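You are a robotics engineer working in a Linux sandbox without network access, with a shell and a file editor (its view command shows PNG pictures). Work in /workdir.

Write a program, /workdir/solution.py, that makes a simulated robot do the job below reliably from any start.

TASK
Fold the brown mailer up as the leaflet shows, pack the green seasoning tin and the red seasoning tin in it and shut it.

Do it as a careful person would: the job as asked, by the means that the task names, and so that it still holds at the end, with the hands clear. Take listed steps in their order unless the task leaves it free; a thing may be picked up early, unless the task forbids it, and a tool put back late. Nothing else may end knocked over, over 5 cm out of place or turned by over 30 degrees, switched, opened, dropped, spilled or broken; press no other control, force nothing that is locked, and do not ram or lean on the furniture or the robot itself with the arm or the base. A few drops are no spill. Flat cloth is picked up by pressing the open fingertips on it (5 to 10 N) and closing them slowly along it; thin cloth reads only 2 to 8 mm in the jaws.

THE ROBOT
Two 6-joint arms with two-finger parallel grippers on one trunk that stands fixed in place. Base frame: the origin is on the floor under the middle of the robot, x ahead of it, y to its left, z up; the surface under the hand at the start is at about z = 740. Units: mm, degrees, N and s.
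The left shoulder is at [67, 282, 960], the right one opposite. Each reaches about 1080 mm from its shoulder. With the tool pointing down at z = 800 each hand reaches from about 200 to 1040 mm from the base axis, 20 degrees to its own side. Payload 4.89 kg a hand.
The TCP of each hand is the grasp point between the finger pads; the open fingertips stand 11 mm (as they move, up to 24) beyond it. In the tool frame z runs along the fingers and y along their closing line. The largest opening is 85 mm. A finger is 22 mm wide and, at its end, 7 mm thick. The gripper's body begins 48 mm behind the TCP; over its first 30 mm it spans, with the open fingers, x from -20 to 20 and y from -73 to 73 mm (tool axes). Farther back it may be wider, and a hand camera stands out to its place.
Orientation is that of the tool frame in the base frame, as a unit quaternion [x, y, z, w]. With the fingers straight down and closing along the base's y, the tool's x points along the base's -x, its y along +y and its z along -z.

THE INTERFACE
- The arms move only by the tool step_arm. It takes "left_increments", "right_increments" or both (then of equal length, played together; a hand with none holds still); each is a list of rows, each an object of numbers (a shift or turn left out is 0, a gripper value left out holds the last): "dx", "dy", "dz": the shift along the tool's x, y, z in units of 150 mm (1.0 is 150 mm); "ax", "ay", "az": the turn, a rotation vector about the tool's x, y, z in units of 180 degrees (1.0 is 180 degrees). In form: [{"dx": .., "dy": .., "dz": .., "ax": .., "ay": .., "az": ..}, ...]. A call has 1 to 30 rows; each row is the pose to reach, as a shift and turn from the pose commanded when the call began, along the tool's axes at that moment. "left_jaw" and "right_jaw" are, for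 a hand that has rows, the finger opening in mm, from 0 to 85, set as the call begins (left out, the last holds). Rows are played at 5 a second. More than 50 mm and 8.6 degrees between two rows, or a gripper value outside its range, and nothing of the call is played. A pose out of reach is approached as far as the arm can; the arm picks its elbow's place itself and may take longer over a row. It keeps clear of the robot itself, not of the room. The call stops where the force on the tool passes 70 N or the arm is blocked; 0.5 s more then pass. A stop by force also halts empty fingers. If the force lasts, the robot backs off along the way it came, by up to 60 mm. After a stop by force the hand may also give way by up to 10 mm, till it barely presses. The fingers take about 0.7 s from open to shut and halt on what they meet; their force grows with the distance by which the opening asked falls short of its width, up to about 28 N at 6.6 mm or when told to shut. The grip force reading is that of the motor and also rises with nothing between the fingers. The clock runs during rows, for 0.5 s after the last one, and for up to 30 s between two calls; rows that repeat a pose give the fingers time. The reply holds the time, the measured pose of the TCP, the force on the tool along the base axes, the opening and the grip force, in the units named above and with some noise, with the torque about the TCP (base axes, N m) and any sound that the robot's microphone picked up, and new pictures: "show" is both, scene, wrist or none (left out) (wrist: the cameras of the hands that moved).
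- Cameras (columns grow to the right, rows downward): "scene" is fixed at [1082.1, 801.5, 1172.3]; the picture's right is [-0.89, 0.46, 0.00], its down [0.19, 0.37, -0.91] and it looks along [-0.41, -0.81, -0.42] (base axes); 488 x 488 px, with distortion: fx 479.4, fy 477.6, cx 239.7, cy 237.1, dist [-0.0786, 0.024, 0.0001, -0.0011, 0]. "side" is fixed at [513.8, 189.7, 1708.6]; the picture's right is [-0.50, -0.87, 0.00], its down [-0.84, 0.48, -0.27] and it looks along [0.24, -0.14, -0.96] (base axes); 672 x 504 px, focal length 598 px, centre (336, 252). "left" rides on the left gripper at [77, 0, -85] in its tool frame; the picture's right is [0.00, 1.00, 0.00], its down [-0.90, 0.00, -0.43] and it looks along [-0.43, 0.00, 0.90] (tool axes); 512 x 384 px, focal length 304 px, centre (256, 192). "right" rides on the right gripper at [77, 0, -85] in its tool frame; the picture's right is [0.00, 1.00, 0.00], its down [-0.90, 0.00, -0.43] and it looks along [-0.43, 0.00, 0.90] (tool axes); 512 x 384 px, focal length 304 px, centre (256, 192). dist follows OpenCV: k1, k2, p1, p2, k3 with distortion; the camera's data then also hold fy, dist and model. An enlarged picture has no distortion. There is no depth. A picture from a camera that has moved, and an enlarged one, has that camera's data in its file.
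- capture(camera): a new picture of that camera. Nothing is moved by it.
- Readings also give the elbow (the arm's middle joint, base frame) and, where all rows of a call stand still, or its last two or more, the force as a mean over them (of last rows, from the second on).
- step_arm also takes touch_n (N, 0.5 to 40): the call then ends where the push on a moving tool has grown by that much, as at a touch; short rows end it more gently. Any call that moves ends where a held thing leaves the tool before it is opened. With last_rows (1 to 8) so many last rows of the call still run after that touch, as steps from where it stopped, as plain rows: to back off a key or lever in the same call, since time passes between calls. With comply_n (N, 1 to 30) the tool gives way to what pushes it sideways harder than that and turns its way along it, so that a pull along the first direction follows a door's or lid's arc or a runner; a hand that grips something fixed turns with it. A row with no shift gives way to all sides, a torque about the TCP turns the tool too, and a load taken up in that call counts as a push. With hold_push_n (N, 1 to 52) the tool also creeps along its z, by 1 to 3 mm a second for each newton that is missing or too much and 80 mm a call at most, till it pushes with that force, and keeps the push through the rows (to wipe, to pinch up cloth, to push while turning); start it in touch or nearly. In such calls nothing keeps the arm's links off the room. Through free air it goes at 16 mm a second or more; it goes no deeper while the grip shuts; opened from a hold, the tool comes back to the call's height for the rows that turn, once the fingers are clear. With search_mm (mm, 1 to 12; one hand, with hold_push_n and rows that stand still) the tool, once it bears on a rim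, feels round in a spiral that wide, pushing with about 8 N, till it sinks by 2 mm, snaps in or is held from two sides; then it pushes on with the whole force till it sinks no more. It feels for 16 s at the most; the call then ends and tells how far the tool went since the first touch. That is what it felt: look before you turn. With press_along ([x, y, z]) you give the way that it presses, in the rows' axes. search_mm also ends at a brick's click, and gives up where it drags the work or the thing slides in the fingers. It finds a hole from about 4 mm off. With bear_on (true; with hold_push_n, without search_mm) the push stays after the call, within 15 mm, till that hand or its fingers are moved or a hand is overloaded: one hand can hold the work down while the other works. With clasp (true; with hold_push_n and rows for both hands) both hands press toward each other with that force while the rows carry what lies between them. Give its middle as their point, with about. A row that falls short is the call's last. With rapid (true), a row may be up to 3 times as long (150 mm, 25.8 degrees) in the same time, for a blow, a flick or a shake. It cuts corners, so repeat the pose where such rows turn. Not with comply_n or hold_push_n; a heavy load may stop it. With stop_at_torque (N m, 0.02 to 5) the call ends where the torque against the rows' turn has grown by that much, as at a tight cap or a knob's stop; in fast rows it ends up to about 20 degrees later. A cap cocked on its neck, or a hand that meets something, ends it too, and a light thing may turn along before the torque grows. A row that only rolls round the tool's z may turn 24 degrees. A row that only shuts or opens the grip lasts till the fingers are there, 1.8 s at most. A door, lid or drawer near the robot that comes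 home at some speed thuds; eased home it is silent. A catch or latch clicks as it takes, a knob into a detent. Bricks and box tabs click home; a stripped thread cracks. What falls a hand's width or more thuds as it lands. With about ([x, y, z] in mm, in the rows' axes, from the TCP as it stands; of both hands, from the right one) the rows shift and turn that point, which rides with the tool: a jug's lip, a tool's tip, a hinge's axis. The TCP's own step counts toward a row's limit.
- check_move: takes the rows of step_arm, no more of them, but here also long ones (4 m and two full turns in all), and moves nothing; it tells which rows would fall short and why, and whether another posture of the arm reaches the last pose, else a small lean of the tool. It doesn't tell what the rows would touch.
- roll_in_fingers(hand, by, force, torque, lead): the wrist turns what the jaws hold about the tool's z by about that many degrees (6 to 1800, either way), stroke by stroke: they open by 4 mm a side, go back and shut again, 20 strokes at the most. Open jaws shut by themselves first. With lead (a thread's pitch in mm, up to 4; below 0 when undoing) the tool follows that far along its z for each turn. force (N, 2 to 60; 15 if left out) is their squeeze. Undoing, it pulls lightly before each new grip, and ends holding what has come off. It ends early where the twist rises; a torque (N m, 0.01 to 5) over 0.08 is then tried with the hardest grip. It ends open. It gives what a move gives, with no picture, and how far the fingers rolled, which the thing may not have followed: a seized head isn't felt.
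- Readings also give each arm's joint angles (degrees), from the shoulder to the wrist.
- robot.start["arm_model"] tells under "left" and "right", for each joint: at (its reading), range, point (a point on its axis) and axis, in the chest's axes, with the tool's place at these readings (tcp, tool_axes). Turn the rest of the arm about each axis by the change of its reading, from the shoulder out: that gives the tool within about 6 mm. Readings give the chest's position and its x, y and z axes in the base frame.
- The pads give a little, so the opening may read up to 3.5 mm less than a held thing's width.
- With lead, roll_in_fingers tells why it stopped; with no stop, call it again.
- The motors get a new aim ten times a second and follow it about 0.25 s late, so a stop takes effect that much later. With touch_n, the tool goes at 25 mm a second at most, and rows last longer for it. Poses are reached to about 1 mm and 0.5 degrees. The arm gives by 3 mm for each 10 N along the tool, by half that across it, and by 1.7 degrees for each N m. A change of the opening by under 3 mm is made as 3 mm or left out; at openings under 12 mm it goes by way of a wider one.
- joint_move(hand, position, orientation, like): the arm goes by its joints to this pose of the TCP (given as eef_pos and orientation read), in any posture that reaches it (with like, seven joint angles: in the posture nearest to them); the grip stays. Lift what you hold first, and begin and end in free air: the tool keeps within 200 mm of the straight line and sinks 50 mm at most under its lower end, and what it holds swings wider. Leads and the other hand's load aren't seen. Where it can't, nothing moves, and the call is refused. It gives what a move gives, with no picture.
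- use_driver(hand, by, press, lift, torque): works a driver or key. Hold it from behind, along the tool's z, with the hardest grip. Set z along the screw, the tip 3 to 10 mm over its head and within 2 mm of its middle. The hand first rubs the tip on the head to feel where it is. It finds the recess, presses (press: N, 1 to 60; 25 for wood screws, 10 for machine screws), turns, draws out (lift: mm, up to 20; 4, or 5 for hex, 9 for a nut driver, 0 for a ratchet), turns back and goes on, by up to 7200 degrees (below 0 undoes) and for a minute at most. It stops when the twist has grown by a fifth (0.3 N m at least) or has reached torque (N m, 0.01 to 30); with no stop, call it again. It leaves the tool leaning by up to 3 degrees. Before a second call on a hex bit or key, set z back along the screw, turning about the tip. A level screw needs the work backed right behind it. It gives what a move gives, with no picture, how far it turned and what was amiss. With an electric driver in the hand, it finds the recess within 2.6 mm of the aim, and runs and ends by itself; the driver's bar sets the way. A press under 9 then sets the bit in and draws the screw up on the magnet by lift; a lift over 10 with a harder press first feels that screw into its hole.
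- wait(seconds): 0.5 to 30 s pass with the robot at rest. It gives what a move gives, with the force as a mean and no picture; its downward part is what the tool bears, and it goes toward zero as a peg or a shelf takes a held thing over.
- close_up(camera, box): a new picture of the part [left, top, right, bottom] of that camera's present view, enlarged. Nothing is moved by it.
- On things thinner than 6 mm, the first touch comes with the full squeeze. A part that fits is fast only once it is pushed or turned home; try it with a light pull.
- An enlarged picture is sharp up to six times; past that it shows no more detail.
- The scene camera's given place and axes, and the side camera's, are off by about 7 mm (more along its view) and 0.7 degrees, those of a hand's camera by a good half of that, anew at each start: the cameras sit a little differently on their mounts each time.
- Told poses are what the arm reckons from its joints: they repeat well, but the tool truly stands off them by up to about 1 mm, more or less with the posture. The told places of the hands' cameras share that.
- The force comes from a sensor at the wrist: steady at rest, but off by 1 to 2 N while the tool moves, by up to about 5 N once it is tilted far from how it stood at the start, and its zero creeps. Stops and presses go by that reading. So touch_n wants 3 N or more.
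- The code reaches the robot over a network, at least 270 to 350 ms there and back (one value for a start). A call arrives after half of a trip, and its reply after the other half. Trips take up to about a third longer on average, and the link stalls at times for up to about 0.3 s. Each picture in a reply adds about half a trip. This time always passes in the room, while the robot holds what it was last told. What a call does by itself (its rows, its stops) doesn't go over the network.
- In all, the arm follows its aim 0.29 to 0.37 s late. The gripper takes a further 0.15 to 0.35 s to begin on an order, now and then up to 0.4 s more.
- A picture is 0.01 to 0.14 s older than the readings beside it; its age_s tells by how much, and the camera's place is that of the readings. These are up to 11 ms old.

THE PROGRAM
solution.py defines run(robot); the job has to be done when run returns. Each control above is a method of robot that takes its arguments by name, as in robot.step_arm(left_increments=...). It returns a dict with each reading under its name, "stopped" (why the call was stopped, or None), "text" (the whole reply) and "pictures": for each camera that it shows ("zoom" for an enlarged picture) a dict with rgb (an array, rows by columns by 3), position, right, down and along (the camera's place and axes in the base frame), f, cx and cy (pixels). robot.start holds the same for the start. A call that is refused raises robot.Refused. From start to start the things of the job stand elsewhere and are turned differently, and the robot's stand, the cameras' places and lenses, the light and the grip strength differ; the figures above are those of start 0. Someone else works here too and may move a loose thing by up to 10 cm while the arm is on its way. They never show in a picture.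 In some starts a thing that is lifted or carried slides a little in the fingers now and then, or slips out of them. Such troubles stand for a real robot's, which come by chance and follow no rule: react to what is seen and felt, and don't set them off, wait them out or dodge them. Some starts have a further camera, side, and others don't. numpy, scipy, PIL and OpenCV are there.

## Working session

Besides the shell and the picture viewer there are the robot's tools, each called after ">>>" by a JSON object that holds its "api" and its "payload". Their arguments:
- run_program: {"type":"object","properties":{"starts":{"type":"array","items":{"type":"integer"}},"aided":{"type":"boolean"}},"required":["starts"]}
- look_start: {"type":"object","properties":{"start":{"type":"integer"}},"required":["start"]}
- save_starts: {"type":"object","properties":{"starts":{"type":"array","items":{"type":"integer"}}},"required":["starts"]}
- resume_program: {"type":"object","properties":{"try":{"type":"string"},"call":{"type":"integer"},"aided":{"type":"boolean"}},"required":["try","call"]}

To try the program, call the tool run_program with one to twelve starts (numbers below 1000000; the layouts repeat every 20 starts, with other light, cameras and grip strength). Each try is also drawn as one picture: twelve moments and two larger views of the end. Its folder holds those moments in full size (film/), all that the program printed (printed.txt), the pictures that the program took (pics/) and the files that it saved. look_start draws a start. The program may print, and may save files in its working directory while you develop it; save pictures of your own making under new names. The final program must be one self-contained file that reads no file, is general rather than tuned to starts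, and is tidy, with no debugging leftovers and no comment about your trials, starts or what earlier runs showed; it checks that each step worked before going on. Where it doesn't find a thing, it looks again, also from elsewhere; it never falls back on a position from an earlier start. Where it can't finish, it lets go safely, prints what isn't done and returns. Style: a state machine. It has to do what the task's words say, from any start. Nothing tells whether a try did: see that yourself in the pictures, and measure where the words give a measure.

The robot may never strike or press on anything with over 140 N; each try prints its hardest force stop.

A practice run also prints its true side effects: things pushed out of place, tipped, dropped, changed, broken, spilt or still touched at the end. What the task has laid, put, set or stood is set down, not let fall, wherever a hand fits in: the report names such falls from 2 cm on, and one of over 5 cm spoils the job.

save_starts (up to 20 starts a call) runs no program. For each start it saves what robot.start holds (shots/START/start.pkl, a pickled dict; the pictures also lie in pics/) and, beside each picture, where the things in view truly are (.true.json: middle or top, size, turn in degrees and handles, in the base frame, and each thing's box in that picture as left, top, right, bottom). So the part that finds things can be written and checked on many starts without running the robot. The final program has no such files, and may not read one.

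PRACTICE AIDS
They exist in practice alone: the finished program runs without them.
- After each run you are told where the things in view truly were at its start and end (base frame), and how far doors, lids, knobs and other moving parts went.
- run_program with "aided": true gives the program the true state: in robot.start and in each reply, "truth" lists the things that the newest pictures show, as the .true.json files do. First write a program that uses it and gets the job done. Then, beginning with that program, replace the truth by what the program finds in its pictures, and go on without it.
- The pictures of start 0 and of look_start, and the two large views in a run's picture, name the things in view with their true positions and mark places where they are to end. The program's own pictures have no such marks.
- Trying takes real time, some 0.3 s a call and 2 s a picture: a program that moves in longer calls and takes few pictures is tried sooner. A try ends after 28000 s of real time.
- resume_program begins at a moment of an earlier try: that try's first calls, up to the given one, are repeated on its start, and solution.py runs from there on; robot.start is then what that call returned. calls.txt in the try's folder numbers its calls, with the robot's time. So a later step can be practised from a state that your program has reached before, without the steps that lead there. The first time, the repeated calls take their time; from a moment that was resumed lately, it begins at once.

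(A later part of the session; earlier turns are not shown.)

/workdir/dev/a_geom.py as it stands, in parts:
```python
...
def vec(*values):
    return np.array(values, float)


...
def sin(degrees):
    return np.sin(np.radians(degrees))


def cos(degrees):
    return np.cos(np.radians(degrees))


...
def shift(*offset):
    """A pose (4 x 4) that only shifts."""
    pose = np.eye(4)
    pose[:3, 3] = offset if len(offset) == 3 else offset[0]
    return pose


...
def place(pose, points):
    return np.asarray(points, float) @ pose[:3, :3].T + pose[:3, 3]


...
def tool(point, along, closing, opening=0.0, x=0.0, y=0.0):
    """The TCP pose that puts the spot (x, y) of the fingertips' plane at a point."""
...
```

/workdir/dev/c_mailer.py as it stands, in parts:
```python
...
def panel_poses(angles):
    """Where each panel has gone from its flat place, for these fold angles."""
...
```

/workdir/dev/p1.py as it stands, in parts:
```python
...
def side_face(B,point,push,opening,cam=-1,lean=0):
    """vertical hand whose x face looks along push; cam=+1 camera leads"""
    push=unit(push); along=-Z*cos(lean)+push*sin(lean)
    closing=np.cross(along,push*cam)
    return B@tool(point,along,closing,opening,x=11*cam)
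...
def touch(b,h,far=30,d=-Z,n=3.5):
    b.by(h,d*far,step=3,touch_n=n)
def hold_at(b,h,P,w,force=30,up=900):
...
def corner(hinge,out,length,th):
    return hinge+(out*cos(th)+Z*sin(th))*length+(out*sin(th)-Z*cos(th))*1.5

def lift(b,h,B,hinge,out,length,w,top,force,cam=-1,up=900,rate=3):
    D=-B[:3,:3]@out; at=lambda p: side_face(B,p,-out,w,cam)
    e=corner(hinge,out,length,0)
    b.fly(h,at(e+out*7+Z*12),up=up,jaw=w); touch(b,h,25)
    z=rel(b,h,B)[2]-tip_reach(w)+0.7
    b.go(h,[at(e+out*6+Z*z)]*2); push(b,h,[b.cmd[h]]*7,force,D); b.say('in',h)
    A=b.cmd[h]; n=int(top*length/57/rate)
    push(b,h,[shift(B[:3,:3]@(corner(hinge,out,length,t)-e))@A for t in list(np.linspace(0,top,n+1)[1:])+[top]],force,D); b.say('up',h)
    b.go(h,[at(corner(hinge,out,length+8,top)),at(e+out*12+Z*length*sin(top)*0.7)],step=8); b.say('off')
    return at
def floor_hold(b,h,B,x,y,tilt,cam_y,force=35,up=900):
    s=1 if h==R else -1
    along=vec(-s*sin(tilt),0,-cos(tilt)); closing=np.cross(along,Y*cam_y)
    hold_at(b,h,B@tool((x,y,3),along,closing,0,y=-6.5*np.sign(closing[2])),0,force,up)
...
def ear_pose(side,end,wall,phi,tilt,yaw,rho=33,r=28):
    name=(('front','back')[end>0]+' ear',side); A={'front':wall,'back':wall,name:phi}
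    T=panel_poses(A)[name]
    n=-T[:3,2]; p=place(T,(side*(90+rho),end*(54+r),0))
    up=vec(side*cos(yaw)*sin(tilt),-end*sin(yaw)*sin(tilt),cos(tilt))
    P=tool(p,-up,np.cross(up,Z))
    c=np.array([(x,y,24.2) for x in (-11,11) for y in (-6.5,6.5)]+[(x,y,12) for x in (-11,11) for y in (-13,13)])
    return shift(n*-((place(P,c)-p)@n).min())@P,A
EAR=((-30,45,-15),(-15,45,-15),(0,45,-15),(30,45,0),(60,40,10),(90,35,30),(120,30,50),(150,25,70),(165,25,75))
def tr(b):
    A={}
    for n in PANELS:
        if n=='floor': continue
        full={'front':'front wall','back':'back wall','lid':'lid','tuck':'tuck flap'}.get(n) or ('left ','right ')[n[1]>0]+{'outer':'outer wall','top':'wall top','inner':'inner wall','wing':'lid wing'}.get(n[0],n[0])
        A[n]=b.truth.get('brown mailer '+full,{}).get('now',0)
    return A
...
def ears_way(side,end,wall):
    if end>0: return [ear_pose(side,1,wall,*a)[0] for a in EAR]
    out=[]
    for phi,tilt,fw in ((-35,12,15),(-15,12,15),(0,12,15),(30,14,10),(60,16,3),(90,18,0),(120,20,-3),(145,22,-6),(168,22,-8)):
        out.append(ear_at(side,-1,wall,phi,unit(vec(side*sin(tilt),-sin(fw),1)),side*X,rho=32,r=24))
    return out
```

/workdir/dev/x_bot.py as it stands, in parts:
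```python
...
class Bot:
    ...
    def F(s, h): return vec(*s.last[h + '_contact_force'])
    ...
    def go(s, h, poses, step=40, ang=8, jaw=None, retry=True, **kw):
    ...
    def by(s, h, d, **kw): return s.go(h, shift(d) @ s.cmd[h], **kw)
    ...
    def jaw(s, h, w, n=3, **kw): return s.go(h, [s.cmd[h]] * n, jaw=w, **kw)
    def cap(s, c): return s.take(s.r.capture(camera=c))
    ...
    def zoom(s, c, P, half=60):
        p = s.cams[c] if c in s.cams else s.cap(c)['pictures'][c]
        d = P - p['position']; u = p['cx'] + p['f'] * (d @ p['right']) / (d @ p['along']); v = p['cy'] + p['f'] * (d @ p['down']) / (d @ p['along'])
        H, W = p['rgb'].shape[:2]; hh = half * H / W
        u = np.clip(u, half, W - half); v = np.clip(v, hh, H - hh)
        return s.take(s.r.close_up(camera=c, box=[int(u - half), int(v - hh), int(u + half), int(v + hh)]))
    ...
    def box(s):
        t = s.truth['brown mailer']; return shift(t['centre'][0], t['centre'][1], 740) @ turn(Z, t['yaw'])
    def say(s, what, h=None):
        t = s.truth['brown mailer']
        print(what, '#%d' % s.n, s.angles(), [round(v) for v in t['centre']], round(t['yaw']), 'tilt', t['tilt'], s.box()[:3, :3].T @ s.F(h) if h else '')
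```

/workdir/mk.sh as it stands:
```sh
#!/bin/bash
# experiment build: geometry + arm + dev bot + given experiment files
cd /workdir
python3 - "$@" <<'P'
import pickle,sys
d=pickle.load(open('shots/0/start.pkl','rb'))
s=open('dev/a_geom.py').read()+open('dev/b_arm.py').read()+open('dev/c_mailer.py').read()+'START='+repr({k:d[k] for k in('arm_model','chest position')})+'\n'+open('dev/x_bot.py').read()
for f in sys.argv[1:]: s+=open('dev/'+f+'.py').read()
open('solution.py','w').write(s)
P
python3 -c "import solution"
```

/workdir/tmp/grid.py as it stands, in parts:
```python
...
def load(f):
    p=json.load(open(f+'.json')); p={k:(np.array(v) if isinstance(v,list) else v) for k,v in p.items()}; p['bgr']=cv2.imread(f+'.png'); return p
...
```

```bash
cd /workdir
sed -i 's/    b.by(h,d\*far,step=3,touch_n=n)/    b.by(h,d*far,step=1.5,touch_n=n)/' dev/p1.py
sed -i 's/e+out\*7+Z\*12),up=up,jaw=w); touch(b,h,25)/e+out*7+Z*6),up=up,jaw=w); touch(b,h,14)/' dev/p1.py
cat >> dev/p1.py <<'E'
def chain_tip(b,side):
    A=tr(b); T=panel_poses(A)['inner',side]; return place(T,(side*223.5,0,0))
E
cat > dev/e22.py <<'E'
def run(robot):
    b=Bot(robot); b.cap('side'); B=b.box(); w=20
    lift(b,R,B,vec(160,0,1.5),X,63.5,w,48,12,cam=-1,up=850); b.cap('side'); b.say('rest'); B=b.box()
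    e=chain_tip(b,1); print(e)
    at=lambda x,z,lean: side_face(B,(x,0,z),-X,w,-1,lean)
    st=lambda t,r,lean: at(93.3+r*cos(t),1.5+r*sin(t),lean)
    b.go(R,[at(e[0]+8,20,0),at(e[0]+6,6,8)])
    b.go(R,[at(e[0]-4,6,8),st(8,118,8),st(16,114,8),st(25,110,5),st(35,106,0)],step=4); b.say('35',R)
    b.go(R,[st(t,104,0) for t in (45,55,65,75)],step=10); b.say('75',R)
    b.go(R,[st(t,104,0) for t in (85,95)],step=10); b.cap('side'); b.say('95',R)
    b.zoom('scene',B[:3,3]+Z*60,70);b.zoom('side',B[:3,3]+Z*60,100)
E
./mk.sh p1 e22
```

```text
(no output)
```

>>> {"api": "resume_program", "payload": {"try": "028_start11", "call": 78, "aided": true}}

```text
start 11: the program ran to its end; ended at 235 s after 16 calls; force stops 0; side effects: tin board was pushed out of place; gift box is still touched; gift box right inner is still touched; picture: runs/030_start11/film.png
truly, at the start (base frame, mm): brown mailer middle [760.0, 51.0, 741.0], turned -156.0 degrees; seasoning tin middle [537.0, -138.0, 756.0], turned -166.0 degrees; brown mailer inside top [762.0, 47.0, 743.0], turned -156.0 degrees; seasoning tin middle [562.0, -235.0, 756.0], turned -166.0 degrees; brown mailer front wall middle [726.0, 129.0, 741.0], turned to 0.0 degrees (shut 90.0, open 0.0); prep board middle [550.0, -187.0, 743.0], turned -166.0 degrees; brown mailer left front ear middle [831.0, 173.0, 741.0], turned to -0.0 degrees (shut 90.0, open 0.0); brown mailer right front ear middle [622.0, 83.0, 741.0], turned to -0.0 degrees (shut 90.0, open 0.0); brown mailer left outer wall middle [875.0, 101.0, 741.0], turned to -0.0 degrees (shut 90.0, open 0.0); brown mailer right lid wing middle [731.0, -147.0, 741.0], turned to 0.0 degrees (shut 90.0, open 0.0); brown mailer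 right outer wall middle [645.0, 1.0, 741.0], turned to -0.0 degrees (shut 90.0, open 0.0); brown mailer left wall top middle [907.0, 115.0, 741.0], turned to 0.0 degrees (shut 90.0, open 0.0); brown mailer right wall top middle [613.0, -13.0, 741.0], turned to 0.0 degrees (shut 90.0, open 0.0); brown mailer right back ear middle [689.0, -72.0, 741.0], turned to 0.0 degrees (shut 90.0, open 0.0); brown mailer left inner wall middle [938.0, 128.0, 741.0], turned to 0.0 degrees (shut 90.0, open 0.0); brown mailer right inner wall middle [582.0, -27.0, 741.0], turned to 0.0 degrees (shut 90.0, open 0.0)
truly, at the end (base frame, mm): brown mailer middle [529.0, -144.0, 741.0], turned -134.0 degrees; seasoning tin middle [693.0, -543.0, 756.0], turned -165.0 degrees; brown mailer inside top [532.0, -147.0, 743.0], turned -134.0 degrees; seasoning tin middle [718.0, -640.0, 756.0], turned -165.0 degrees; brown mailer right inner wall middle [464.0, -210.0, 833.0], turned to 15.1 degrees (shut 90.0, open 0.0); brown mailer right wall top middle [451.0, -223.0, 805.0], turned to 37.9 degrees (shut 90.0, open 0.0); brown mailer left outer wall middle [616.0, -54.0, 742.0], turned to 0.0 degrees (shut 90.0, open 0.0); brown mailer front wall middle [482.0, -97.0, 770.0], turned to 66.7 degrees (shut 90.0, open 0.0); brown mailer back wall middle [578.0, -192.0, 769.0], turned to 61.8 degrees (shut 90.0, open 0.0); brown mailer left front ear middle [557.0, -13.0, 767.0], turned to -13.3 degrees (shut 90.0, open 0.0); brown mailer left back ear middle [658.0, -111.0, 768.0], turned to -1.4 degrees (shut 90.0, open 0.0); brown mailer right lid wing middle [522.0, -285.0, 849.0], turned to 0.1 degrees (shut 90.0, open 0.0); brown mailer right outer wall middle [457.0, -217.0, 772.0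], turned to 72.0 degrees (shut 90.0, open 0.0); brown mailer right front ear middle [433.0, -178.0, 779.0], turned to 85.9 degrees (shut 90.0, open 0.0); brown mailer right back ear middle [497.0, -244.0, 779.0], turned to 81.5 degrees (shut 90.0, open 0.0); brown mailer left wall top middle [641.0, -30.0, 742.0], turned to 0.6 degrees (shut 90.0, open 0.0)
truly, parts that move: brown mailer front wall turns from 90 (shut) to 0 (open) degrees: 0 at the start, 0 to 75.6 on the way, 66.7 at the end; brown mailer left front ear turns from 90 (shut) to 0 (open) degrees: -0 at the start, -13.4 to -0 on the way, -13.3 at the end; brown mailer right front ear turns from 90 (shut) to 0 (open) degrees: -0 at the start, -13.4 to 160.6 on the way, 85.9 at the end; brown mailer left outer wall turns from 90 (shut) to 0 (open) degrees: -0 at the start, -0.1 to 0.1 on the way, 0 at the end; brown mailer right lid wing turns from 90 (shut) to 0 (open) degrees: 0 at the start, 0 to 0.1 on the way, 0.1 at the end; brown mailer right outer wall turns from 90 (shut) to 0 (open) degrees: -0 at the start, -0 to 72 on the way, 72 at the end; brown mailer left wall top turns from 90 (shut) to 0 (open) degrees: 0 at the start, 0 to 0.6 on the way, 0.6 at the end; brown mailer right wall top turns from 90 (shut) to 0 (open) degrees: 0 at the start, 0 to 39.8 on the way, 37.9 at the end
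in #5 bawa=62 frwa=67 Lfrea=-13 li=17 [526, -145, 741] -134 tilt 0 [10.7 -0.2  1.2]
up #6 bawa=62 frwa=67 Lfrea=-13 Rbaea=82 Rfrea=86 Rinwa=18 Rwato=29 [527, -145, 741] -134 tilt 0 [3.7 0.1 1.2]
off #7 bawa=62 frwa=67 Lfrea=-13 li=17 Rinwa=3 Rwato=9 [527, -145, 741] -134 tilt 0 
rest #8 bawa=62 frwa=67 Lfrea=-13 li=17 Rinwa=3 Rwato=9 [527, -145, 741] -134 tilt 0 
[222.3   0.   14.2]
35 #10 bawa=62 frwa=67 Lfrea=-13 Rbaea=82 Rfrea=86 Rinwa=18 Rouwa=12 Rwato=40 [529, -144, 741] -134 tilt 0 [ 1.4  0.1 -0.4]
75 #11 bawa=62 frwa=67 Lfrea=-13 Rbaea=82 Rfrea=86 Rinwa=15 Rouwa=52 Rwato=38 [529, -144, 741] -134 tilt 0 [1.  0.1 0.7]
95 #13 bawa=62 frwa=67 Lfrea=-13 Rbaea=82 Rfrea=86 Rinwa=15 Rouwa=72 Rwato=38 [529, -144, 741] -134 tilt 0 [0.4 0.4 1.7]
```

```bash
cd /workdir
cat >> dev/p1.py <<'E'
def astride(B,side,x,z,w,y=0,lean=15):
    """x: where the leading finger's pad face is"""
    along=vec(0,sin(lean),-cos(lean))
    return B@tool((side*(x+w/2),y,z),along,np.cross(along,-Y),w)
E
cat > dev/e23.py <<'E'
def run(robot):
    b=Bot(robot); b.cap('side'); B=b.box()
    b.go(R,[astride(B,1,88,104,20)],step=10,jaw=20); b.say('twist',R)
    b.go(R,[astride(B,1,68,97,20)],step=10); b.say('A',R)
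    b.go(R,[astride(B,1,64,92,56)],step=10,jaw=56); b.say('open',R)
    for x,z,w in ((54,80,56),(50,68,56),(52,54,56),(56,42,44),(62,32,34),(72,28,24)):
        b.go(R,[astride(B,1,x,z,w)]*2,step=6,jaw=w); b.say('%d %d'%(x,z),R)
    b.cap('side'); b.zoom('right',place(B,(80,0,20)),130)
    b.go(R,[astride(B,1,90,28,0)]*4,step=6,jaw=0); b.say('shut',R); print(b.last['right_grip_width'],b.last['right_grasp_force'])
    b.zoom('right',place(B,(80,0,20)),130)
    b.jaw(R,40); b.say('open',R); b.by(R,Z*100); b.cap('side'); b.say('free'); b.zoom('side',B[:3,3]+Z*30,100)
E
./mk.sh p1 e23; tail -4 runs/030_start11/calls.txt
```

```text
91 232.9 s capture
92 233.5 s capture
93 234.0 s close_up
94 234.7 s close_up
```

>>> {"api": "resume_program", "payload": {"try": "030_start11", "call": 90, "aided": true}}

```text
start 11: the program ran to its end; ended at 266 s after 20 calls; force stops 0; side effects: tin board was pushed out of place; gift box is still touched; picture: runs/031_start11/film.png
truly, at the start (base frame, mm): brown mailer middle [760.0, 51.0, 741.0], turned -156.0 degrees; seasoning tin middle [537.0, -138.0, 756.0], turned -166.0 degrees; brown mailer inside top [762.0, 47.0, 743.0], turned -156.0 degrees; seasoning tin middle [562.0, -235.0, 756.0], turned -166.0 degrees; brown mailer front wall middle [726.0, 129.0, 741.0], turned to 0.0 degrees (shut 90.0, open 0.0); prep board middle [550.0, -187.0, 743.0], turned -166.0 degrees; brown mailer left front ear middle [831.0, 173.0, 741.0], turned to -0.0 degrees (shut 90.0, open 0.0); brown mailer right front ear middle [622.0, 83.0, 741.0], turned to -0.0 degrees (shut 90.0, open 0.0); brown mailer left outer wall middle [875.0, 101.0, 741.0], turned to -0.0 degrees (shut 90.0, open 0.0);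 brown mailer right lid wing middle [731.0, -147.0, 741.0], turned to 0.0 degrees (shut 90.0, open 0.0); brown mailer right outer wall middle [645.0, 1.0, 741.0], turned to -0.0 degrees (shut 90.0, open 0.0); brown mailer left wall top middle [907.0, 115.0, 741.0], turned to 0.0 degrees (shut 90.0, open 0.0); brown mailer right wall top middle [613.0, -13.0, 741.0], turned to 0.0 degrees (shut 90.0, open 0.0); brown mailer right back ear middle [689.0, -72.0, 741.0], turned to 0.0 degrees (shut 90.0, open 0.0); brown mailer left inner wall middle [938.0, 128.0, 741.0], turned to 0.0 degrees (shut 90.0, open 0.0); brown mailer right inner wall middle [582.0, -27.0, 741.0], turned to 0.0 degrees (shut 90.0, open 0.0)
truly, at the end (base frame, mm): brown mailer middle [529.0, -144.0, 741.0], turned -134.0 degrees; seasoning tin middle [693.0, -543.0, 756.0], turned -165.0 degrees; brown mailer inside top [532.0, -147.0, 743.0], turned -134.0 degrees; seasoning tin middle [718.0, -640.0, 756.0], turned -165.0 degrees; brown mailer right inner wall middle [455.0, -219.0, 823.0], turned to 48.9 degrees (shut 90.0, open 0.0); brown mailer left outer wall middle [616.0, -55.0, 742.0], turned to 0.0 degrees (shut 90.0, open 0.0); brown mailer front wall middle [480.0, -96.0, 769.0], turned to 62.0 degrees (shut 90.0, open 0.0); brown mailer back wall middle [578.0, -193.0, 769.0], turned to 61.2 degrees (shut 90.0, open 0.0); brown mailer left front ear middle [557.0, -13.0, 766.0], turned to -10.5 degrees (shut 90.0, open 0.0); brown mailer left back ear middle [658.0, -111.0, 768.0], turned to -1.4 degrees (shut 90.0, open 0.0); brown mailer right wall top middle [440.0, -235.0, 798.0], turned to 30.0 degrees (shut 90.0, open 0.0); brown mailer left wall top middle [641.0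, -30.0, 742.0], turned to 0.6 degrees (shut 90.0, open 0.0); brown mailer right lid wing middle [523.0, -286.0, 848.0], turned to 0.1 degrees (shut 90.0, open 0.0); brown mailer right front ear middle [431.0, -177.0, 779.0], turned to 86.0 degrees (shut 90.0, open 0.0); brown mailer right back ear middle [498.0, -244.0, 779.0], turned to 81.6 degrees (shut 90.0, open 0.0); brown mailer right outer wall middle [452.0, -223.0, 768.0], turned to 57.7 degrees (shut 90.0, open 0.0)
truly, parts that move: brown mailer front wall turns from 90 (shut) to 0 (open) degrees: 0 at the start, 0 to 66.9 on the way, 62 at the end; brown mailer left front ear turns from 90 (shut) to 0 (open) degrees: -0 at the start, -13.3 to -0 on the way, -10.5 at the end; brown mailer right front ear turns from 90 (shut) to 0 (open) degrees: -0 at the start, -0 to 123.1 on the way, 86 at the end; brown mailer left outer wall turns from 90 (shut) to 0 (open) degrees: -0 at the start, -0 to 0.1 on the way, 0 at the end; brown mailer right lid wing turns from 90 (shut) to 0 (open) degrees: 0 at the start, 0 to 0.1 on the way, 0.1 at the end; brown mailer right outer wall turns from 90 (shut) to 0 (open) degrees: -0 at the start, -0 to 101 on the way, 57.7 at the end; brown mailer left wall top turns from 90 (shut) to 0 (open) degrees: 0 at the start, 0 to 0.6 on the way, 0.6 at the end; brown mailer right wall top turns from 90 (shut) to 0 (open) degrees: 0 at the start, 0 to 60.4 on the way, 30 at the end
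twist #2 bawa=62 frwa=67 Lfrea=-13 Rbaea=86 Rfrea=86 Rinwa=10 Rouwa=83 Rwato=29 [529, -144, 741] -134 tilt 0 [ 0.6 -0.6  0.5]
A #3 bawa=62 frwa=67 Lfrea=-13 Rbaea=95 Rfrea=96 Rinwa=12 Rouwa=92 Rwato=33 [529, -144, 741] -134 tilt 0 [ 1.5 -0.5  0.5]
open #4 bawa=62 frwa=67 Lfrea=-13 Rbaea=102 Rfrea=104 Rinwa=13 Rouwa=96 Rwato=34 [529, -144, 741] -134 tilt 0 [ 0.1 -0.6  1.9]
54 80 #5 bawa=62 frwa=67 Lfrea=-13 Rbaea=108 Rfrea=111 Rinwa=17 Rouwa=98 Rwato=47 [529, -144, 741] -134 tilt 0 [ 0.9 -1.8  2.3]
50 68 #6 bawa=62 frwa=67 Lfrea=-13 Rbaea=113 Rfrea=117 Rinwa=21 Rouwa=99 Rwato=60 [529, -144, 741] -134 tilt 0 [ 0.9 -1.1  2.9]
52 54 #7 bawa=62 frwa=66 Lfrea=-13 Rbaea=114 Rfrea=123 Rinwa=52 Rouwa=101 Rwato=49 [529, -144, 741] -134 tilt 0 [-1.5  0.7 10.3]
56 42 #8 bawa=62 frwa=67 Lfrea=-13 Rbaea=114 Rfrea=122 Rinwa=64 Rouwa=101 Rwato=41 [529, -144, 741] -134 tilt 0 [-10.4   0.5  27.7]
62 32 #9 bawa=62 frwa=67 Lfrea=-13 Rbaea=112 Rfrea=120 Rinwa=77 Rouwa=101 Rwato=31 [529, -144, 741] -134 tilt 0 [-20.7   0.3  42.8]
72 28 #10 bawa=61 frwa=62 Lfrea=-10 Rbaea=84 Rfrea=86 Rinwa=90 Rouwa=80 Rwato=26 [529, -144, 741] -134 tilt 0 [1.1 1.6 9.7]
shut #14 bawa=61 frwa=62 Lfrea=-10 Rbaea=83 Rfrea=83 Rinwa=82 Rouwa=78 Rwato=33 [529, -144, 741] -134 tilt 0 [-1.   1.3  6.8]
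51.6 5.5
open #16 bawa=61 frwa=62 Lfrea=-10 Rbaea=84 Rfrea=84 Rinwa=82 Rouwa=79 Rwato=34 [529, -144, 741] -134 tilt 0 [ 0.  -1.9  1.6]
!! 17 right ['stopped in row 3 (right hand): the held thing left the tool; the commanded pose is now the measured one']
free #19 bawa=61 frwa=62 Lfrea=-10 Rbaea=82 Rfrea=86 Rinwa=49 Rouwa=58 Rwato=30 [529, -144, 741] -134 tilt 0
```

```bash
cd /workdir
cat >> dev/p1.py <<'E'
def back_over(b,h,B,peak=155,r=78):
    at=lambda t,r,lean: side_face(B,corner(vec(-20,54,1.5),Y,r,t),-Y,34,-1,lean)
    b.go(h,[at(*a) for a in ((95,150,30),(97,110,32),(98,r+5,32))],step=15,ang=4); b.say('low',h)
    b.go(h,[at(*a) for a in ((108,r,25),(125,r,12),(140,r,3),(peak,r-2,0),(peak,r-2,0),(peak,r-2,0))],step=12,ang=4); b.cap('side'); b.say('over',h)
    b.go(h,[at(*a) for a in ((140,r,3),(125,r,12),(108,r,25),(90,r,35),(76,r,42),(66,r+10,45))],step=10,ang=5); b.cap('side'); b.say('off',h)
def ears(b,h,side):
    B=b.box(); way=[B@ear_pose(side,1,75,*a)[0] for a in EAR[:-1]+((158,25,72),)]
    b.go(h,[shift(B[:3,:3]@vec(side*60,30,40))@way[0],way[0]],jaw=0)
    b.go(h,way[1:]+way[-1:],step=12,ang=7); b.say('ear',h)
    b.go(h,way[-2:5:-1],step=12,ang=7); b.by(h,B[:3,:3]@vec(side*15,0,70))
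    way=[B@P for P in ears_way(side,-1,77)]
    b.go(h,[shift(0,0,70)@way[0],way[0]])
    b.go(h,way[1:]+way[-1:],step=12); b.say('ear',h)
    b.go(h,way[-2:4:-1],step=12); b.by(h,Z*70); b.cap('side'); b.say('ears',h)
def chain_up(b,h,side,w=20):
    B=b.box(); o=X*side
    lift(b,h,B,vec(160*side,0,1.5),o,63.5,w,50,12,cam=-1,up=850); B=b.box()
    at=lambda x,z,lean: side_face(B,(x*side,0,z),-o,w,-1,lean)
    st=lambda t,r,lean: at(93.3+r*cos(t),1.5+r*sin(t),lean)
    b.go(h,[at(231,20,0),at(229,6,8)])
    b.go(h,[at(219,6,8),st(8,121,8),st(16,117,8),st(25,113,5),st(35,108,0)],step=5)
    b.go(h,[st(t,104,0) for t in (45,55,65,75,85)],step=12); b.say('85',h)
E
cat > dev/e24.py <<'E'
def run(robot):
    b=Bot(robot); b.cap('side'); B=b.box()
    back_over(b,R,B)
    b.quiet=True; b.by(L,Z*110); b.quiet=False; floor_hold(b,L,B,-45,0,38,-1,up=800)
    ears(b,R,1); B=b.box()
    f=lambda y: side_face(B,(55,y,40),Y,0,-1,15)
    b.go(R,[shift(0,0,60)@f(-90),f(-90),f(-70)]); b.go(R,[f(-53),f(-53),f(-70),f(-85)],step=8); b.by(R,Z*70); b.say('front',R)
    up=vec(cos(35)*sin(45),sin(35)*sin(45),cos(45)); f=lambda y: B@tool((78,y,35),-up,np.cross(up,Z))
    b.go(R,[shift(B[:3,:3]@vec(110,-60,40))@f(95),shift(B[:3,:3]@vec(90,10,20))@f(95),f(95)]); b.go(R,[f(64),f(64)],step=8); b.say('back',R); b.go(R,[f(90)],step=8)
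    b.by(R,B[:3,:3]@vec(110,10,30)); b.cap('side'); b.say('walls',R)
    chain_up(b,R,1); B=b.box()
    b.go(R,[astride(B,1,96,104,20)],step=10,jaw=20); b.say('twist',R)
    b.go(R,[astride(B,1,74,97,20)],step=10)
    b.go(R,[astride(B,1,68,90,50)],step=10,jaw=50); b.say('open',R)
    for x,z,w in ((60,80,50),(58,68,50),(61,54,44),(66,42,34),(72,32,26)):
        b.go(R,[astride(B,1,x,z,w)]*2,step=6,jaw=w); b.say('%d %d'%(x,z),R)
        if b.F(R)[2]>20: return
    b.go(R,[astride(B,1,90,28,0)]*7,step=6,jaw=0); b.say('shut',R); print(b.last['right_grip_width'],b.last['right_grasp_force'])
    b.jaw(R,40); b.quiet=True; b.by(R,Z*100); b.cap('side'); b.say('free'); b.zoom('side',B[:3,3]+Z*30,100)
E
./mk.sh p1 e24
```

```text
(no output)
```

>>> {"api": "resume_program", "payload": {"try": "025_start11", "call": 59, "aided": true}}

```text
start 11: the program ran to its end; ended at 260 s after 51 calls; force stops 0; side effects: tin board was pushed out of place; gift box is still touched; picture: runs/032_start11/film.png
truly, at the start (base frame, mm): brown mailer middle [760.0, 51.0, 741.0], turned -156.0 degrees; seasoning tin middle [537.0, -138.0, 756.0], turned -166.0 degrees; brown mailer inside top [762.0, 47.0, 743.0], turned -156.0 degrees; seasoning tin middle [562.0, -235.0, 756.0], turned -166.0 degrees; brown mailer front wall middle [726.0, 129.0, 741.0], turned to 0.0 degrees (shut 90.0, open 0.0); prep board middle [550.0, -187.0, 743.0], turned -166.0 degrees; brown mailer left front ear middle [831.0, 173.0, 741.0], turned to -0.0 degrees (shut 90.0, open 0.0); brown mailer right front ear middle [622.0, 83.0, 741.0], turned to -0.0 degrees (shut 90.0, open 0.0); brown mailer left outer wall middle [875.0, 101.0, 741.0], turned to -0.0 degrees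 (shut 90.0, open 0.0); brown mailer right lid wing middle [731.0, -147.0, 741.0], turned to 0.0 degrees (shut 90.0, open 0.0); brown mailer right outer wall middle [645.0, 1.0, 741.0], turned to -0.0 degrees (shut 90.0, open 0.0); brown mailer left wall top middle [907.0, 115.0, 741.0], turned to 0.0 degrees (shut 90.0, open 0.0); brown mailer right wall top middle [613.0, -13.0, 741.0], turned to 0.0 degrees (shut 90.0, open 0.0); brown mailer right back ear middle [689.0, -72.0, 741.0], turned to 0.0 degrees (shut 90.0, open 0.0); brown mailer left inner wall middle [938.0, 128.0, 741.0], turned to 0.0 degrees (shut 90.0, open 0.0); brown mailer right inner wall middle [582.0, -27.0, 741.0], turned to 0.0 degrees (shut 90.0, open 0.0)
truly, at the end (base frame, mm): brown mailer middle [517.0, -157.0, 741.0], turned -136.0 degrees; seasoning tin middle [693.0, -543.0, 756.0], turned -165.0 degrees; brown mailer inside top [520.0, -160.0, 743.0], turned -136.0 degrees; seasoning tin middle [718.0, -640.0, 756.0], turned -165.0 degrees; brown mailer left outer wall middle [607.0, -71.0, 742.0], turned to 0.6 degrees (shut 90.0, open 0.0); brown mailer left front ear middle [550.0, -28.0, 767.0], turned to -9.6 degrees (shut 90.0, open 0.0); brown mailer right inner wall middle [429.0, -241.0, 818.0], turned to 65.3 degrees (shut 90.0, open 0.0); brown mailer left back ear middle [648.0, -130.0, 766.0], turned to -4.8 degrees (shut 90.0, open 0.0); brown mailer front wall middle [470.0, -108.0, 770.0], turned to 64.4 degrees (shut 90.0, open 0.0); brown mailer left wall top middle [633.0, -47.0, 742.0], turned to 0.6 degrees (shut 90.0, open 0.0); brown mailer right lid wing middle [499.0, -284.0, 850.0], turned to 39.6 degrees (shut 90.0, open 0.0); brown mailer back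 wall middle [565.0, -208.0, 769.0], turned to 59.8 degrees (shut 90.0, open 0.0); brown mailer right wall top middle [417.0, -253.0, 790.0], turned to 16.4 degrees (shut 90.0, open 0.0); brown mailer right back ear middle [479.0, -264.0, 778.0], turned to 61.4 degrees (shut 90.0, open 0.0); brown mailer left inner wall middle [657.0, -23.0, 743.0], turned to 0.0 degrees (shut 90.0, open 0.0); brown mailer right outer wall middle [433.0, -237.0, 764.0], turned to 46.3 degrees (shut 90.0, open 0.0)
truly, parts that move: brown mailer front wall turns from 90 (shut) to 0 (open) degrees: 0 at the start, 0 to 77 on the way, 64.4 at the end; brown mailer left front ear turns from 90 (shut) to 0 (open) degrees: -0 at the start, -13.4 to -0 on the way, -9.6 at the end; brown mailer right front ear turns from 90 (shut) to 0 (open) degrees: -0 at the start, -14.9 to -0 on the way, -11.9 at the end; brown mailer left outer wall turns from 90 (shut) to 0 (open) degrees: -0 at the start, -0.1 to 0.7 on the way, 0.6 at the end; brown mailer right lid wing turns from 90 (shut) to 0 (open) degrees: 0 at the start, 0 to 50 on the way, 39.6 at the end; brown mailer right outer wall turns from 90 (shut) to 0 (open) degrees: -0 at the start, -0 to 89.4 on the way, 46.3 at the end; brown mailer left wall top turns from 90 (shut) to 0 (open) degrees: 0 at the start, 0 to 0.6 on the way, 0.6 at the end; brown mailer right wall top turns from 90 (shut) to 0 (open) degrees: 0 at the start, -0.1 to 34.3 on the way, 16.4 at the end
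d as far as the arm can: row 1 (row 1: the arm would meet the robot's body; short by 7.0 mm and 3.0 degrees)"]
?? room right -88.0 [-39.1 -60.2 165.7 115.8  59.4 -52.3]
!! 28 right ["right hand out of reach, approached as far as the arm can: row 1 (row 1: the arm would meet the robot's body; short by 38.0 mm and 0.0 degrees)"]
walls #29 bawa=75 frwa=77 Lbaea=-5 Lfrea=-10 Rbaea=44 Rfrea=-10 Rliwi=40 [517, -157, 741] -136 tilt 0 [ 0.6  0.4 -0.4]
in #33 bawa=75 frwa=77 Lbaea=-5 Lfrea=-10 li=21 [517, -157, 741] -136 tilt 0 [11.7  0.8  0.4]
up #34 bawa=75 frwa=77 Lbaea=-5 Lfrea=-10 Rbaea=44 Rinwa=30 Rwato=18 [517, -157, 741] -136 tilt 0 [ 3.2 -0.4  1.5]
off #35 bawa=75 frwa=77 Lbaea=-5 Lfrea=-10 li=21 Rinwa=10 Rwato=3 [517, -157, 741] -136 tilt 0 
!! 36 right ["right hand out of reach, approached as far as the arm can: row 2 (row 2: the arm would meet the robot's body; short by 4.0 mm and 2.0 degrees)"]
!! 37 right ["right hand out of reach, approached as far as the arm can: row 2 (row 2: the arm would meet the robot's body; short by 3.0 mm and 1.0 degrees)"]
85 #38 bawa=56 frwa=71 Lbaea=-5 Lfrea=-10 Rbaea=70 Rfrea=-14 Rinwa=41 Rliwi=40 Rouwa=60 Rwato=19 [518, -157, 741] -136 tilt 0 [1.3 0.6 0.8]
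twist #39 bawa=56 frwa=70 Lbaea=-5 Lfrea=-10 Rbaea=75 Rfrea=-15 Rinwa=43 Rliwi=40 Rouwa=67 Rwato=20 [518, -157, 741] -136 tilt 0 [ 1.  -1.4  0.9]
open #41 bawa=56 frwa=69 Lbaea=-5 Lfrea=-10 Rbaea=82 Rfrea=-15 Rinwa=55 Rliwi=40 Rouwa=78 Rwato=26 [518, -157, 741] -136 tilt 0 [0.1 0.2 2.8]
60 80 #42 bawa=56 frwa=68 Lbaea=-5 Lfrea=-10 Rbaea=83 Rfrea=-15 Rinwa=64 Rliwi=40 Rouwa=80 Rwato=29 [518, -157, 742] -136 tilt 0 [ 1.6 -0.7  1.6]
58 68 #43 bawa=56 frwa=68 Lbaea=-5 Lfrea=-10 Rbaea=84 Rfrea=-15 Rinwa=76 Rliwi=40 Rouwa=80 Rwato=30 [518, -157, 742] -136 tilt 0 [ 1.  -0.5  1.4]
61 54 #44 bawa=57 frwa=68 Lbaea=-5 Lfrea=-10 Rbaea=85 Rfrea=-15 Rinwa=101 Rliwi=40 Rouwa=83 Rwato=17 [518, -157, 741] -136 tilt 0 [-1.  -0.3  9.2]
66 42 #45 bawa=57 frwa=66 Lbaea=-5 Lfrea=-10 Rbaea=88 Rfrea=-14 Rinwa=117 Rliwi=40 Rouwa=87 Rwato=9 [518, -157, 742] -136 tilt 0 [-9.6 -3.  14. ]
72 32 #46 bawa=58 frwa=64 Lbaea=-5 Lfrea=-10 Rbaea=89 Rfrea=-13 Rinwa=118 Rliwi=40 Rouwa=89 Rwato=23 [517, -157, 742] -136 tilt 0 [-9.2 -2.  15.9]
shut #47 bawa=59 frwa=64 Lbaea=-5 Lfrea=-10 Rbaea=89 Rfrea=-12 Rinwa=115 Rliwi=40 Rouwa=89 Rwato=34 [517, -157, 742] -136 tilt 0 [-17.3  -3.3  12.2]
28.1 20.7
free #50 bawa=60 frwa=64 Lbaea=-5 Lfrea=-10 Rbaea=61 Rinwa=65 Rliwi=40 Rouwa=46 [517, -157, 741] -136 tilt 0
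```

```bash
cd /workdir && head -24 runs/032_start11/printed.txt | cut -c1-170; head -30 runs/032_start11/calls.txt | tail -3
```

```text
low #2 bawa=81 frwa=77 Lfrea=-13 li=53 tufl=19 [523, -145, 741] -135 tilt 0 [-1.3  2.7  6. ]
over #4 bawa=144 frwa=62 Lbaea=-15 Lfrea=-11 li=22 Rbaea=-15 tufl=19 [523, -145, 741] -135 tilt 0 [ 2.3 -1.1 21.9]
!! 5 right ['stopped in row 4 (right hand): the held thing left the tool; the commanded pose is now the measured one']
off #7 bawa=79 frwa=62 Lbaea=-5 Lfrea=-10 li=28 Rbaea=-4 tufl=19 [523, -145, 742] -135 tilt 0 [-1.6  1.5  1. ]
held #12 bawa=76 frwa=62 Lbaea=-5 Lfrea=-10 li=28 Rbaea=-4 tufl=19 [513, -156, 741] -138 tilt 0 [ 5.5 -9.  35.9]
?? room right -6.0 [-21.3  37.7 162.2 225.9  56.2 -48.5]
!! 14 right ["right hand out of reach, approached as far as the arm can: row 4 (row 4: the arm would meet the robot's body; short by 4.0 mm and 2.0 degrees)"]
ear #14 bawa=79 frwa=62 Lbaea=-5 Lfrea=-10 Rbaea=12 [513, -156, 741] -138 tilt 0 [ 0.9  2.3 -0.4]
!! 15 right ["right hand out of reach, approached as far as the arm can: row 1 (row 1: the arm would meet the robot's body; short by 6.0 mm and 6.0 degrees)"]
!! 16 right ["right hand out of reach, approached as far as the arm can: row 1 (row 1: the arm would meet the robot's body; short by 36.0 mm and 0.0 degrees)"]
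!! 17 right ["right hand out of reach, approached as far as the arm can: row 1 (row 1: the arm would meet the robot's body; short by 37.0 mm and 7.0 degrees)"]
!! 18 right ["right hand out of reach, approached as far as the arm can: row 1 (row 1: the arm would meet the robot's body; short by 11.0 mm and 3.0 degrees)"]
ear #18 bawa=79 frwa=62 Lbaea=-5 Lfrea=-10 Rbaea=13 [513, -156, 741] -138 tilt 0 [ 1.3  2.7 -0.8]
ears #21 bawa=75 frwa=64 Lbaea=-5 Lfrea=-10 Rbaea=44 Rfrea=-10 Rliwi=40 [517, -157, 741] -136 tilt 0 [ 0.6  0.7 -0.8]
front #24 bawa=75 frwa=77 Lbaea=-5 Lfrea=-10 li=21 Rfrea=-10 Rliwi=40 tufl=19 [517, -157, 741] -136 tilt 0 [ 0.1  0.1 -0.2]
?? room right -6.0 [-15.9   0.7 162.1 182.2  59.7 -40.4]
!! 25 right ["right hand out of reach, approached as far as the arm can: row 9 (row 9: the arm would meet the robot's body; short by 12.0 mm and 7.0 degrees)"]
!! 26 right ["right hand out of reach, approached as far as the arm can: row 1 (row 1: the arm would meet the robot's body; short by 6.0 mm and 3.0 degrees)"]
back #26 bawa=75 frwa=77 Lbaea=-5 Lfrea=-10 Rbaea=44 Rfrea=-10 Rliwi=40 [517, -157, 741] -136 tilt 0 [ 1.1  0.7 -0.3]
!! 27 right ["right hand out of reach, approached as far as the arm can: row 1 (row 1: the arm would meet the robot's body; short by 7.0 mm and 3.0 degrees)"]
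?? room right -88.0 [-39.1 -60.2 165.7 115.8  59.4 -52.3]
!! 28 right ["right hand out of reach, approached as far as the arm can: row 1 (row 1: the arm would meet the robot's body; short by 38.0 mm and 0.0 degrees)"]
walls #29 bawa=75 frwa=77 Lbaea=-5 Lfrea=-10 Rbaea=44 Rfrea=-10 Rliwi=40 [517, -157, 741] -136 tilt 0 [ 0.6  0.4 -0.4]
in #33 bawa=75 frwa=77 Lbaea=-5 Lfrea=-10 li=21 [517, -157, 741] -136 tilt 0 [11.7  0.8  0.4]
28 74.8 s step_arm
29 78.8 s step_arm
30 81.2 s step_arm
```

```bash
cd /workdir
cat > dev/e25.py <<'E'
def run(robot):
    b=Bot(robot); b.cap('side'); B=b.box(); h=L
    H=vec(-25,-54,1.5); at=lambda t,r=51,d=0: side_face(B,corner(H,-Y,r,t)-Y*d,Y,34,-1,max(0,(100-t)*0.6))
    for peak in (155,155,165,175):
        b.go(h,[shift(0,0,60)@at(70,51,10),at(70,51,10)])
        b.go(h,[at(t) for t in list(np.linspace(80,peak,9))+[peak]*2],step=10); b.say('over',h)
        b.go(h,[at(t) for t in range(140,69,-10)]+[at(70,51,10)],step=10); b.say('free')
E
./mk.sh p1 e25
```

```text
(no output)
```

>>> {"api": "resume_program", "payload": {"try": "023_start11", "call": 36, "aided": true}}

```text
start 11: the program ran to its end; ended at 138 s after 14 calls; force stops 0; side effects: tin board was pushed out of place; gift box is still touched; picture: runs/033_start11/film.png
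truly, at the start (base frame, mm): brown mailer middle [760.0, 51.0, 741.0], turned -156.0 degrees; seasoning tin middle [537.0, -138.0, 756.0], turned -166.0 degrees; brown mailer inside top [762.0, 47.0, 743.0], turned -156.0 degrees; seasoning tin middle [562.0, -235.0, 756.0], turned -166.0 degrees; brown mailer front wall middle [726.0, 129.0, 741.0], turned to 0.0 degrees (shut 90.0, open 0.0); prep board middle [550.0, -187.0, 743.0], turned -166.0 degrees; brown mailer left front ear middle [831.0, 173.0, 741.0], turned to -0.0 degrees (shut 90.0, open 0.0); brown mailer right front ear middle [622.0, 83.0, 741.0], turned to -0.0 degrees (shut 90.0, open 0.0); brown mailer left outer wall middle [875.0, 101.0, 741.0], turned to -0.0 degrees (shut 90.0, open 0.0); brown mailer right lid wing middle [731.0, -147.0, 741.0], turned to 0.0 degrees (shut 90.0, open 0.0); brown mailer right outer wall middle [645.0, 1.0, 741.0], turned to -0.0 degrees (shut 90.0, open 0.0); brown mailer left wall top middle [907.0, 115.0, 741.0], turned to 0.0 degrees (shut 90.0, open 0.0); brown mailer right wall top middle [613.0, -13.0, 741.0], turned to 0.0 degrees (shut 90.0, open 0.0); brown mailer right back ear middle [689.0, -72.0, 741.0], turned to 0.0 degrees (shut 90.0, open 0.0); brown mailer left inner wall middle [938.0, 128.0, 741.0], turned to 0.0 degrees (shut 90.0, open 0.0); brown mailer right inner wall middle [582.0, -27.0, 741.0], turned to 0.0 degrees (shut 90.0, open 0.0)
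truly, at the end (base frame, mm): brown mailer middle [522.0, -145.0, 741.0], turned -135.0 degrees; seasoning tin middle [693.0, -543.0, 756.0], turned -165.0 degrees; brown mailer inside top [525.0, -148.0, 743.0], turned -135.0 degrees; seasoning tin middle [718.0, -640.0, 756.0], turned -165.0 degrees; brown mailer front wall middle [486.0, -108.0, 773.0], turned to 93.3 degrees (shut 90.0, open 0.0); brown mailer right outer wall middle [434.0, -233.0, 741.0], turned to 0.0 degrees (shut 90.0, open 0.0); brown mailer right back ear middle [501.0, -285.0, 742.0], turned to 0.1 degrees (shut 90.0, open 0.0); brown mailer back wall middle [583.0, -206.0, 742.0], turned to 0.0 degrees (shut 90.0, open 0.0); brown mailer left front ear middle [552.0, -21.0, 772.0], turned to -39.9 degrees (shut 90.0, open 0.0); brown mailer right front ear middle [398.0, -173.0, 772.0], turned to -39.9 degrees (shut 90.0, open 0.0); brown mailer right wall top middle [409.0, -257.0, 742.0], turned to 0.1 degrees (shut 90.0, open 0.0); brown mailer right inner wall middle [385.0, -282.0, 742.0], turned to -0.0 degrees (shut 90.0, open 0.0); brown mailer right lid wing middle [567.0, -340.0, 742.0], turned to 0.1 degrees (shut 90.0, open 0.0); brown mailer left outer wall middle [611.0, -57.0, 742.0], turned to 0.0 degrees (shut 90.0, open 0.0); brown mailer lid middle [642.0, -265.0, 742.0], turned to -0.0 degrees (shut 90.0, open 0.0); brown mailer left wall top middle [636.0, -33.0, 742.0], turned to -0.0 degrees (shut 90.0, open 0.0)
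truly, parts that move: brown mailer front wall turns from 90 (shut) to 0 (open) degrees: 0 at the start, 0 to 161.9 on the way, 93.3 at the end; brown mailer left front ear turns from 90 (shut) to 0 (open) degrees: -0 at the start, -78.9 to 0.1 on the way, -39.9 at the end; brown mailer right front ear turns from 90 (shut) to 0 (open) degrees: -0 at the start, -78.9 to 0.1 on the way, -39.9 at the end; brown mailer left outer wall turns from 90 (shut) to 0 (open) degrees: -0 at the start, -0 to 0.1 on the way, 0 at the end; brown mailer right lid wing turns from 90 (shut) to 0 (open) degrees: 0 at the start, 0 to 0.1 on the way, 0.1 at the end; brown mailer right outer wall turns from 90 (shut) to 0 (open) degrees: -0 at the start, -0 to 0.1 on the way, 0 at the end; brown mailer left wall top turns from 90 (shut) to 0 (open) degrees: 0 at the start, 0 to 0 on the way, -0 at the end; brown mailer right wall top turns from 90 (shut) to 0 (open) degrees: 0 at the start, 0 to 0.1 on the way, 0.1 at the end
over #3 frwa=150 Lfrea=-38 Rfrea=-38 [522, -145, 741] -135 tilt 0 [ -0.6 -11.   10.2]
free #4 frwa=82 Lfrea=-18 Rfrea=-18 [522, -145, 741] -135 tilt 0 
over #6 frwa=151 Lfrea=-42 Rfrea=-42 [522, -145, 741] -135 tilt 0 [ 0.1 -9.2  9.2]
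free #7 frwa=86 Lfrea=-19 Rfrea=-19 [522, -145, 741] -135 tilt 0 
over #9 frwa=160 Lfrea=-73 Rfrea=-73 [522, -145, 741] -135 tilt 0 [ 0.1 -8.6 11.6]
free #10 frwa=90 Lfrea=-35 Rfrea=-35 [522, -145, 741] -135 tilt 0 
over #12 frwa=162 Lfrea=-79 Rfrea=-79 [522, -145, 741] -135 tilt 0 [  0.6 -17.7  27. ]
!! 13 left ['stopped in row 5 (left hand): the held thing left the tool; the commanded pose is now the measured one']
free #14 frwa=93 Lfrea=-40 Rfrea=-40 [522, -145, 741] -135 tilt 0
```

```bash
cd /workdir
python3 - <<'E'
import json,glob
for n in (11,0,1,10):
    T={}
    for f in glob.glob('shots/%d/pics/*.true.json'%n):
        d=json.load(open(f))
        for t in (d if isinstance(d,list) else d.get('things',d.get('truth'))): T[t['name']]=t
    print(n,{k:v for k,v in T['mailer leaflet'].items() if k not in('box','name')})
E
```

```text
Traceback (most recent call last):
  File "<stdin>", line 7, in <module>
KeyError: 'mailer leaflet'
```

```bash
cd /workdir && cat > tmp/tab3.py <<'E'
import json,glob
def truth(n):
    T={}
    for f in glob.glob('/workdir/shots/%d/pics/*.true.json'%n):
        d=json.load(open(f))
        for t in (d if isinstance(d,list) else d.get('things',d.get('truth'))): T.setdefault(t['name'],t)
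    return T
if __name__=='__main__':
  for n in range(20):
    T=truth(n); f=lambda k: ([round(v) for v in T[k]['centre'][:2]],round(T[k]['yaw'])) if k in T else None
    print(n,f('brown mailer'),f('prep board'),f('mailer leaflet'),[k for k in T if 'mailer' not in k and k not in('prep board','seasoning tin')],len(glob.glob('shots/%d/pics/*side.png'%n)))
E
python3 tmp/tab3.py
```

```text
0 ([785, 201], -154) ([625, -127], 93) None [] 1
1 ([430, 621], -57) ([527, 309], -120) None [] 1
2 ([793, 154], -136) ([669, -161], 17) None [] 1
3 ([361, 694], -97) ([356, 341], 31) None [] 1
4 ([801, 151], -141) ([599, -147], 115) None [] 1
5 ([825, 225], -168) ([515, -18], -170) None [] 1
6 ([388, 637], -77) ([517, 301], 1) None [] 1
7 ([451, 598], -100) ([463, 185], -10) None [] 1
8 ([781, 228], -159) ([640, -77], -92) None [] 1
9 ([380, 720], -81) ([388, 341], 178) None [] 1
10 ([775, 242], -56) ([614, 28], -24) ([931, -53], -152) [] 1
11 ([760, 51], -156) ([550, -187], -166) None [] 1
12 ([435, 636], -81) ([514, 228], -56) None [] 1
13 ([755, 136], -156) ([527, -89], 104) None [] 1
14 ([800, 112], -136) ([670, -225], -173) None [] 1
15 ([429, 623], -99) ([455, 284], -2) None [] 1
16 ([420, 658], -84) ([499, 288], -136) None [] 1
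17 ([394, 575], -68) ([436, 179], 116) None [] 1
18 ([801, 184], -161) ([598, -150], -103) ([1006, -215], -135) [] 1
19 ([755, 68], -74) ([615, -198], 16) None [] 1
```

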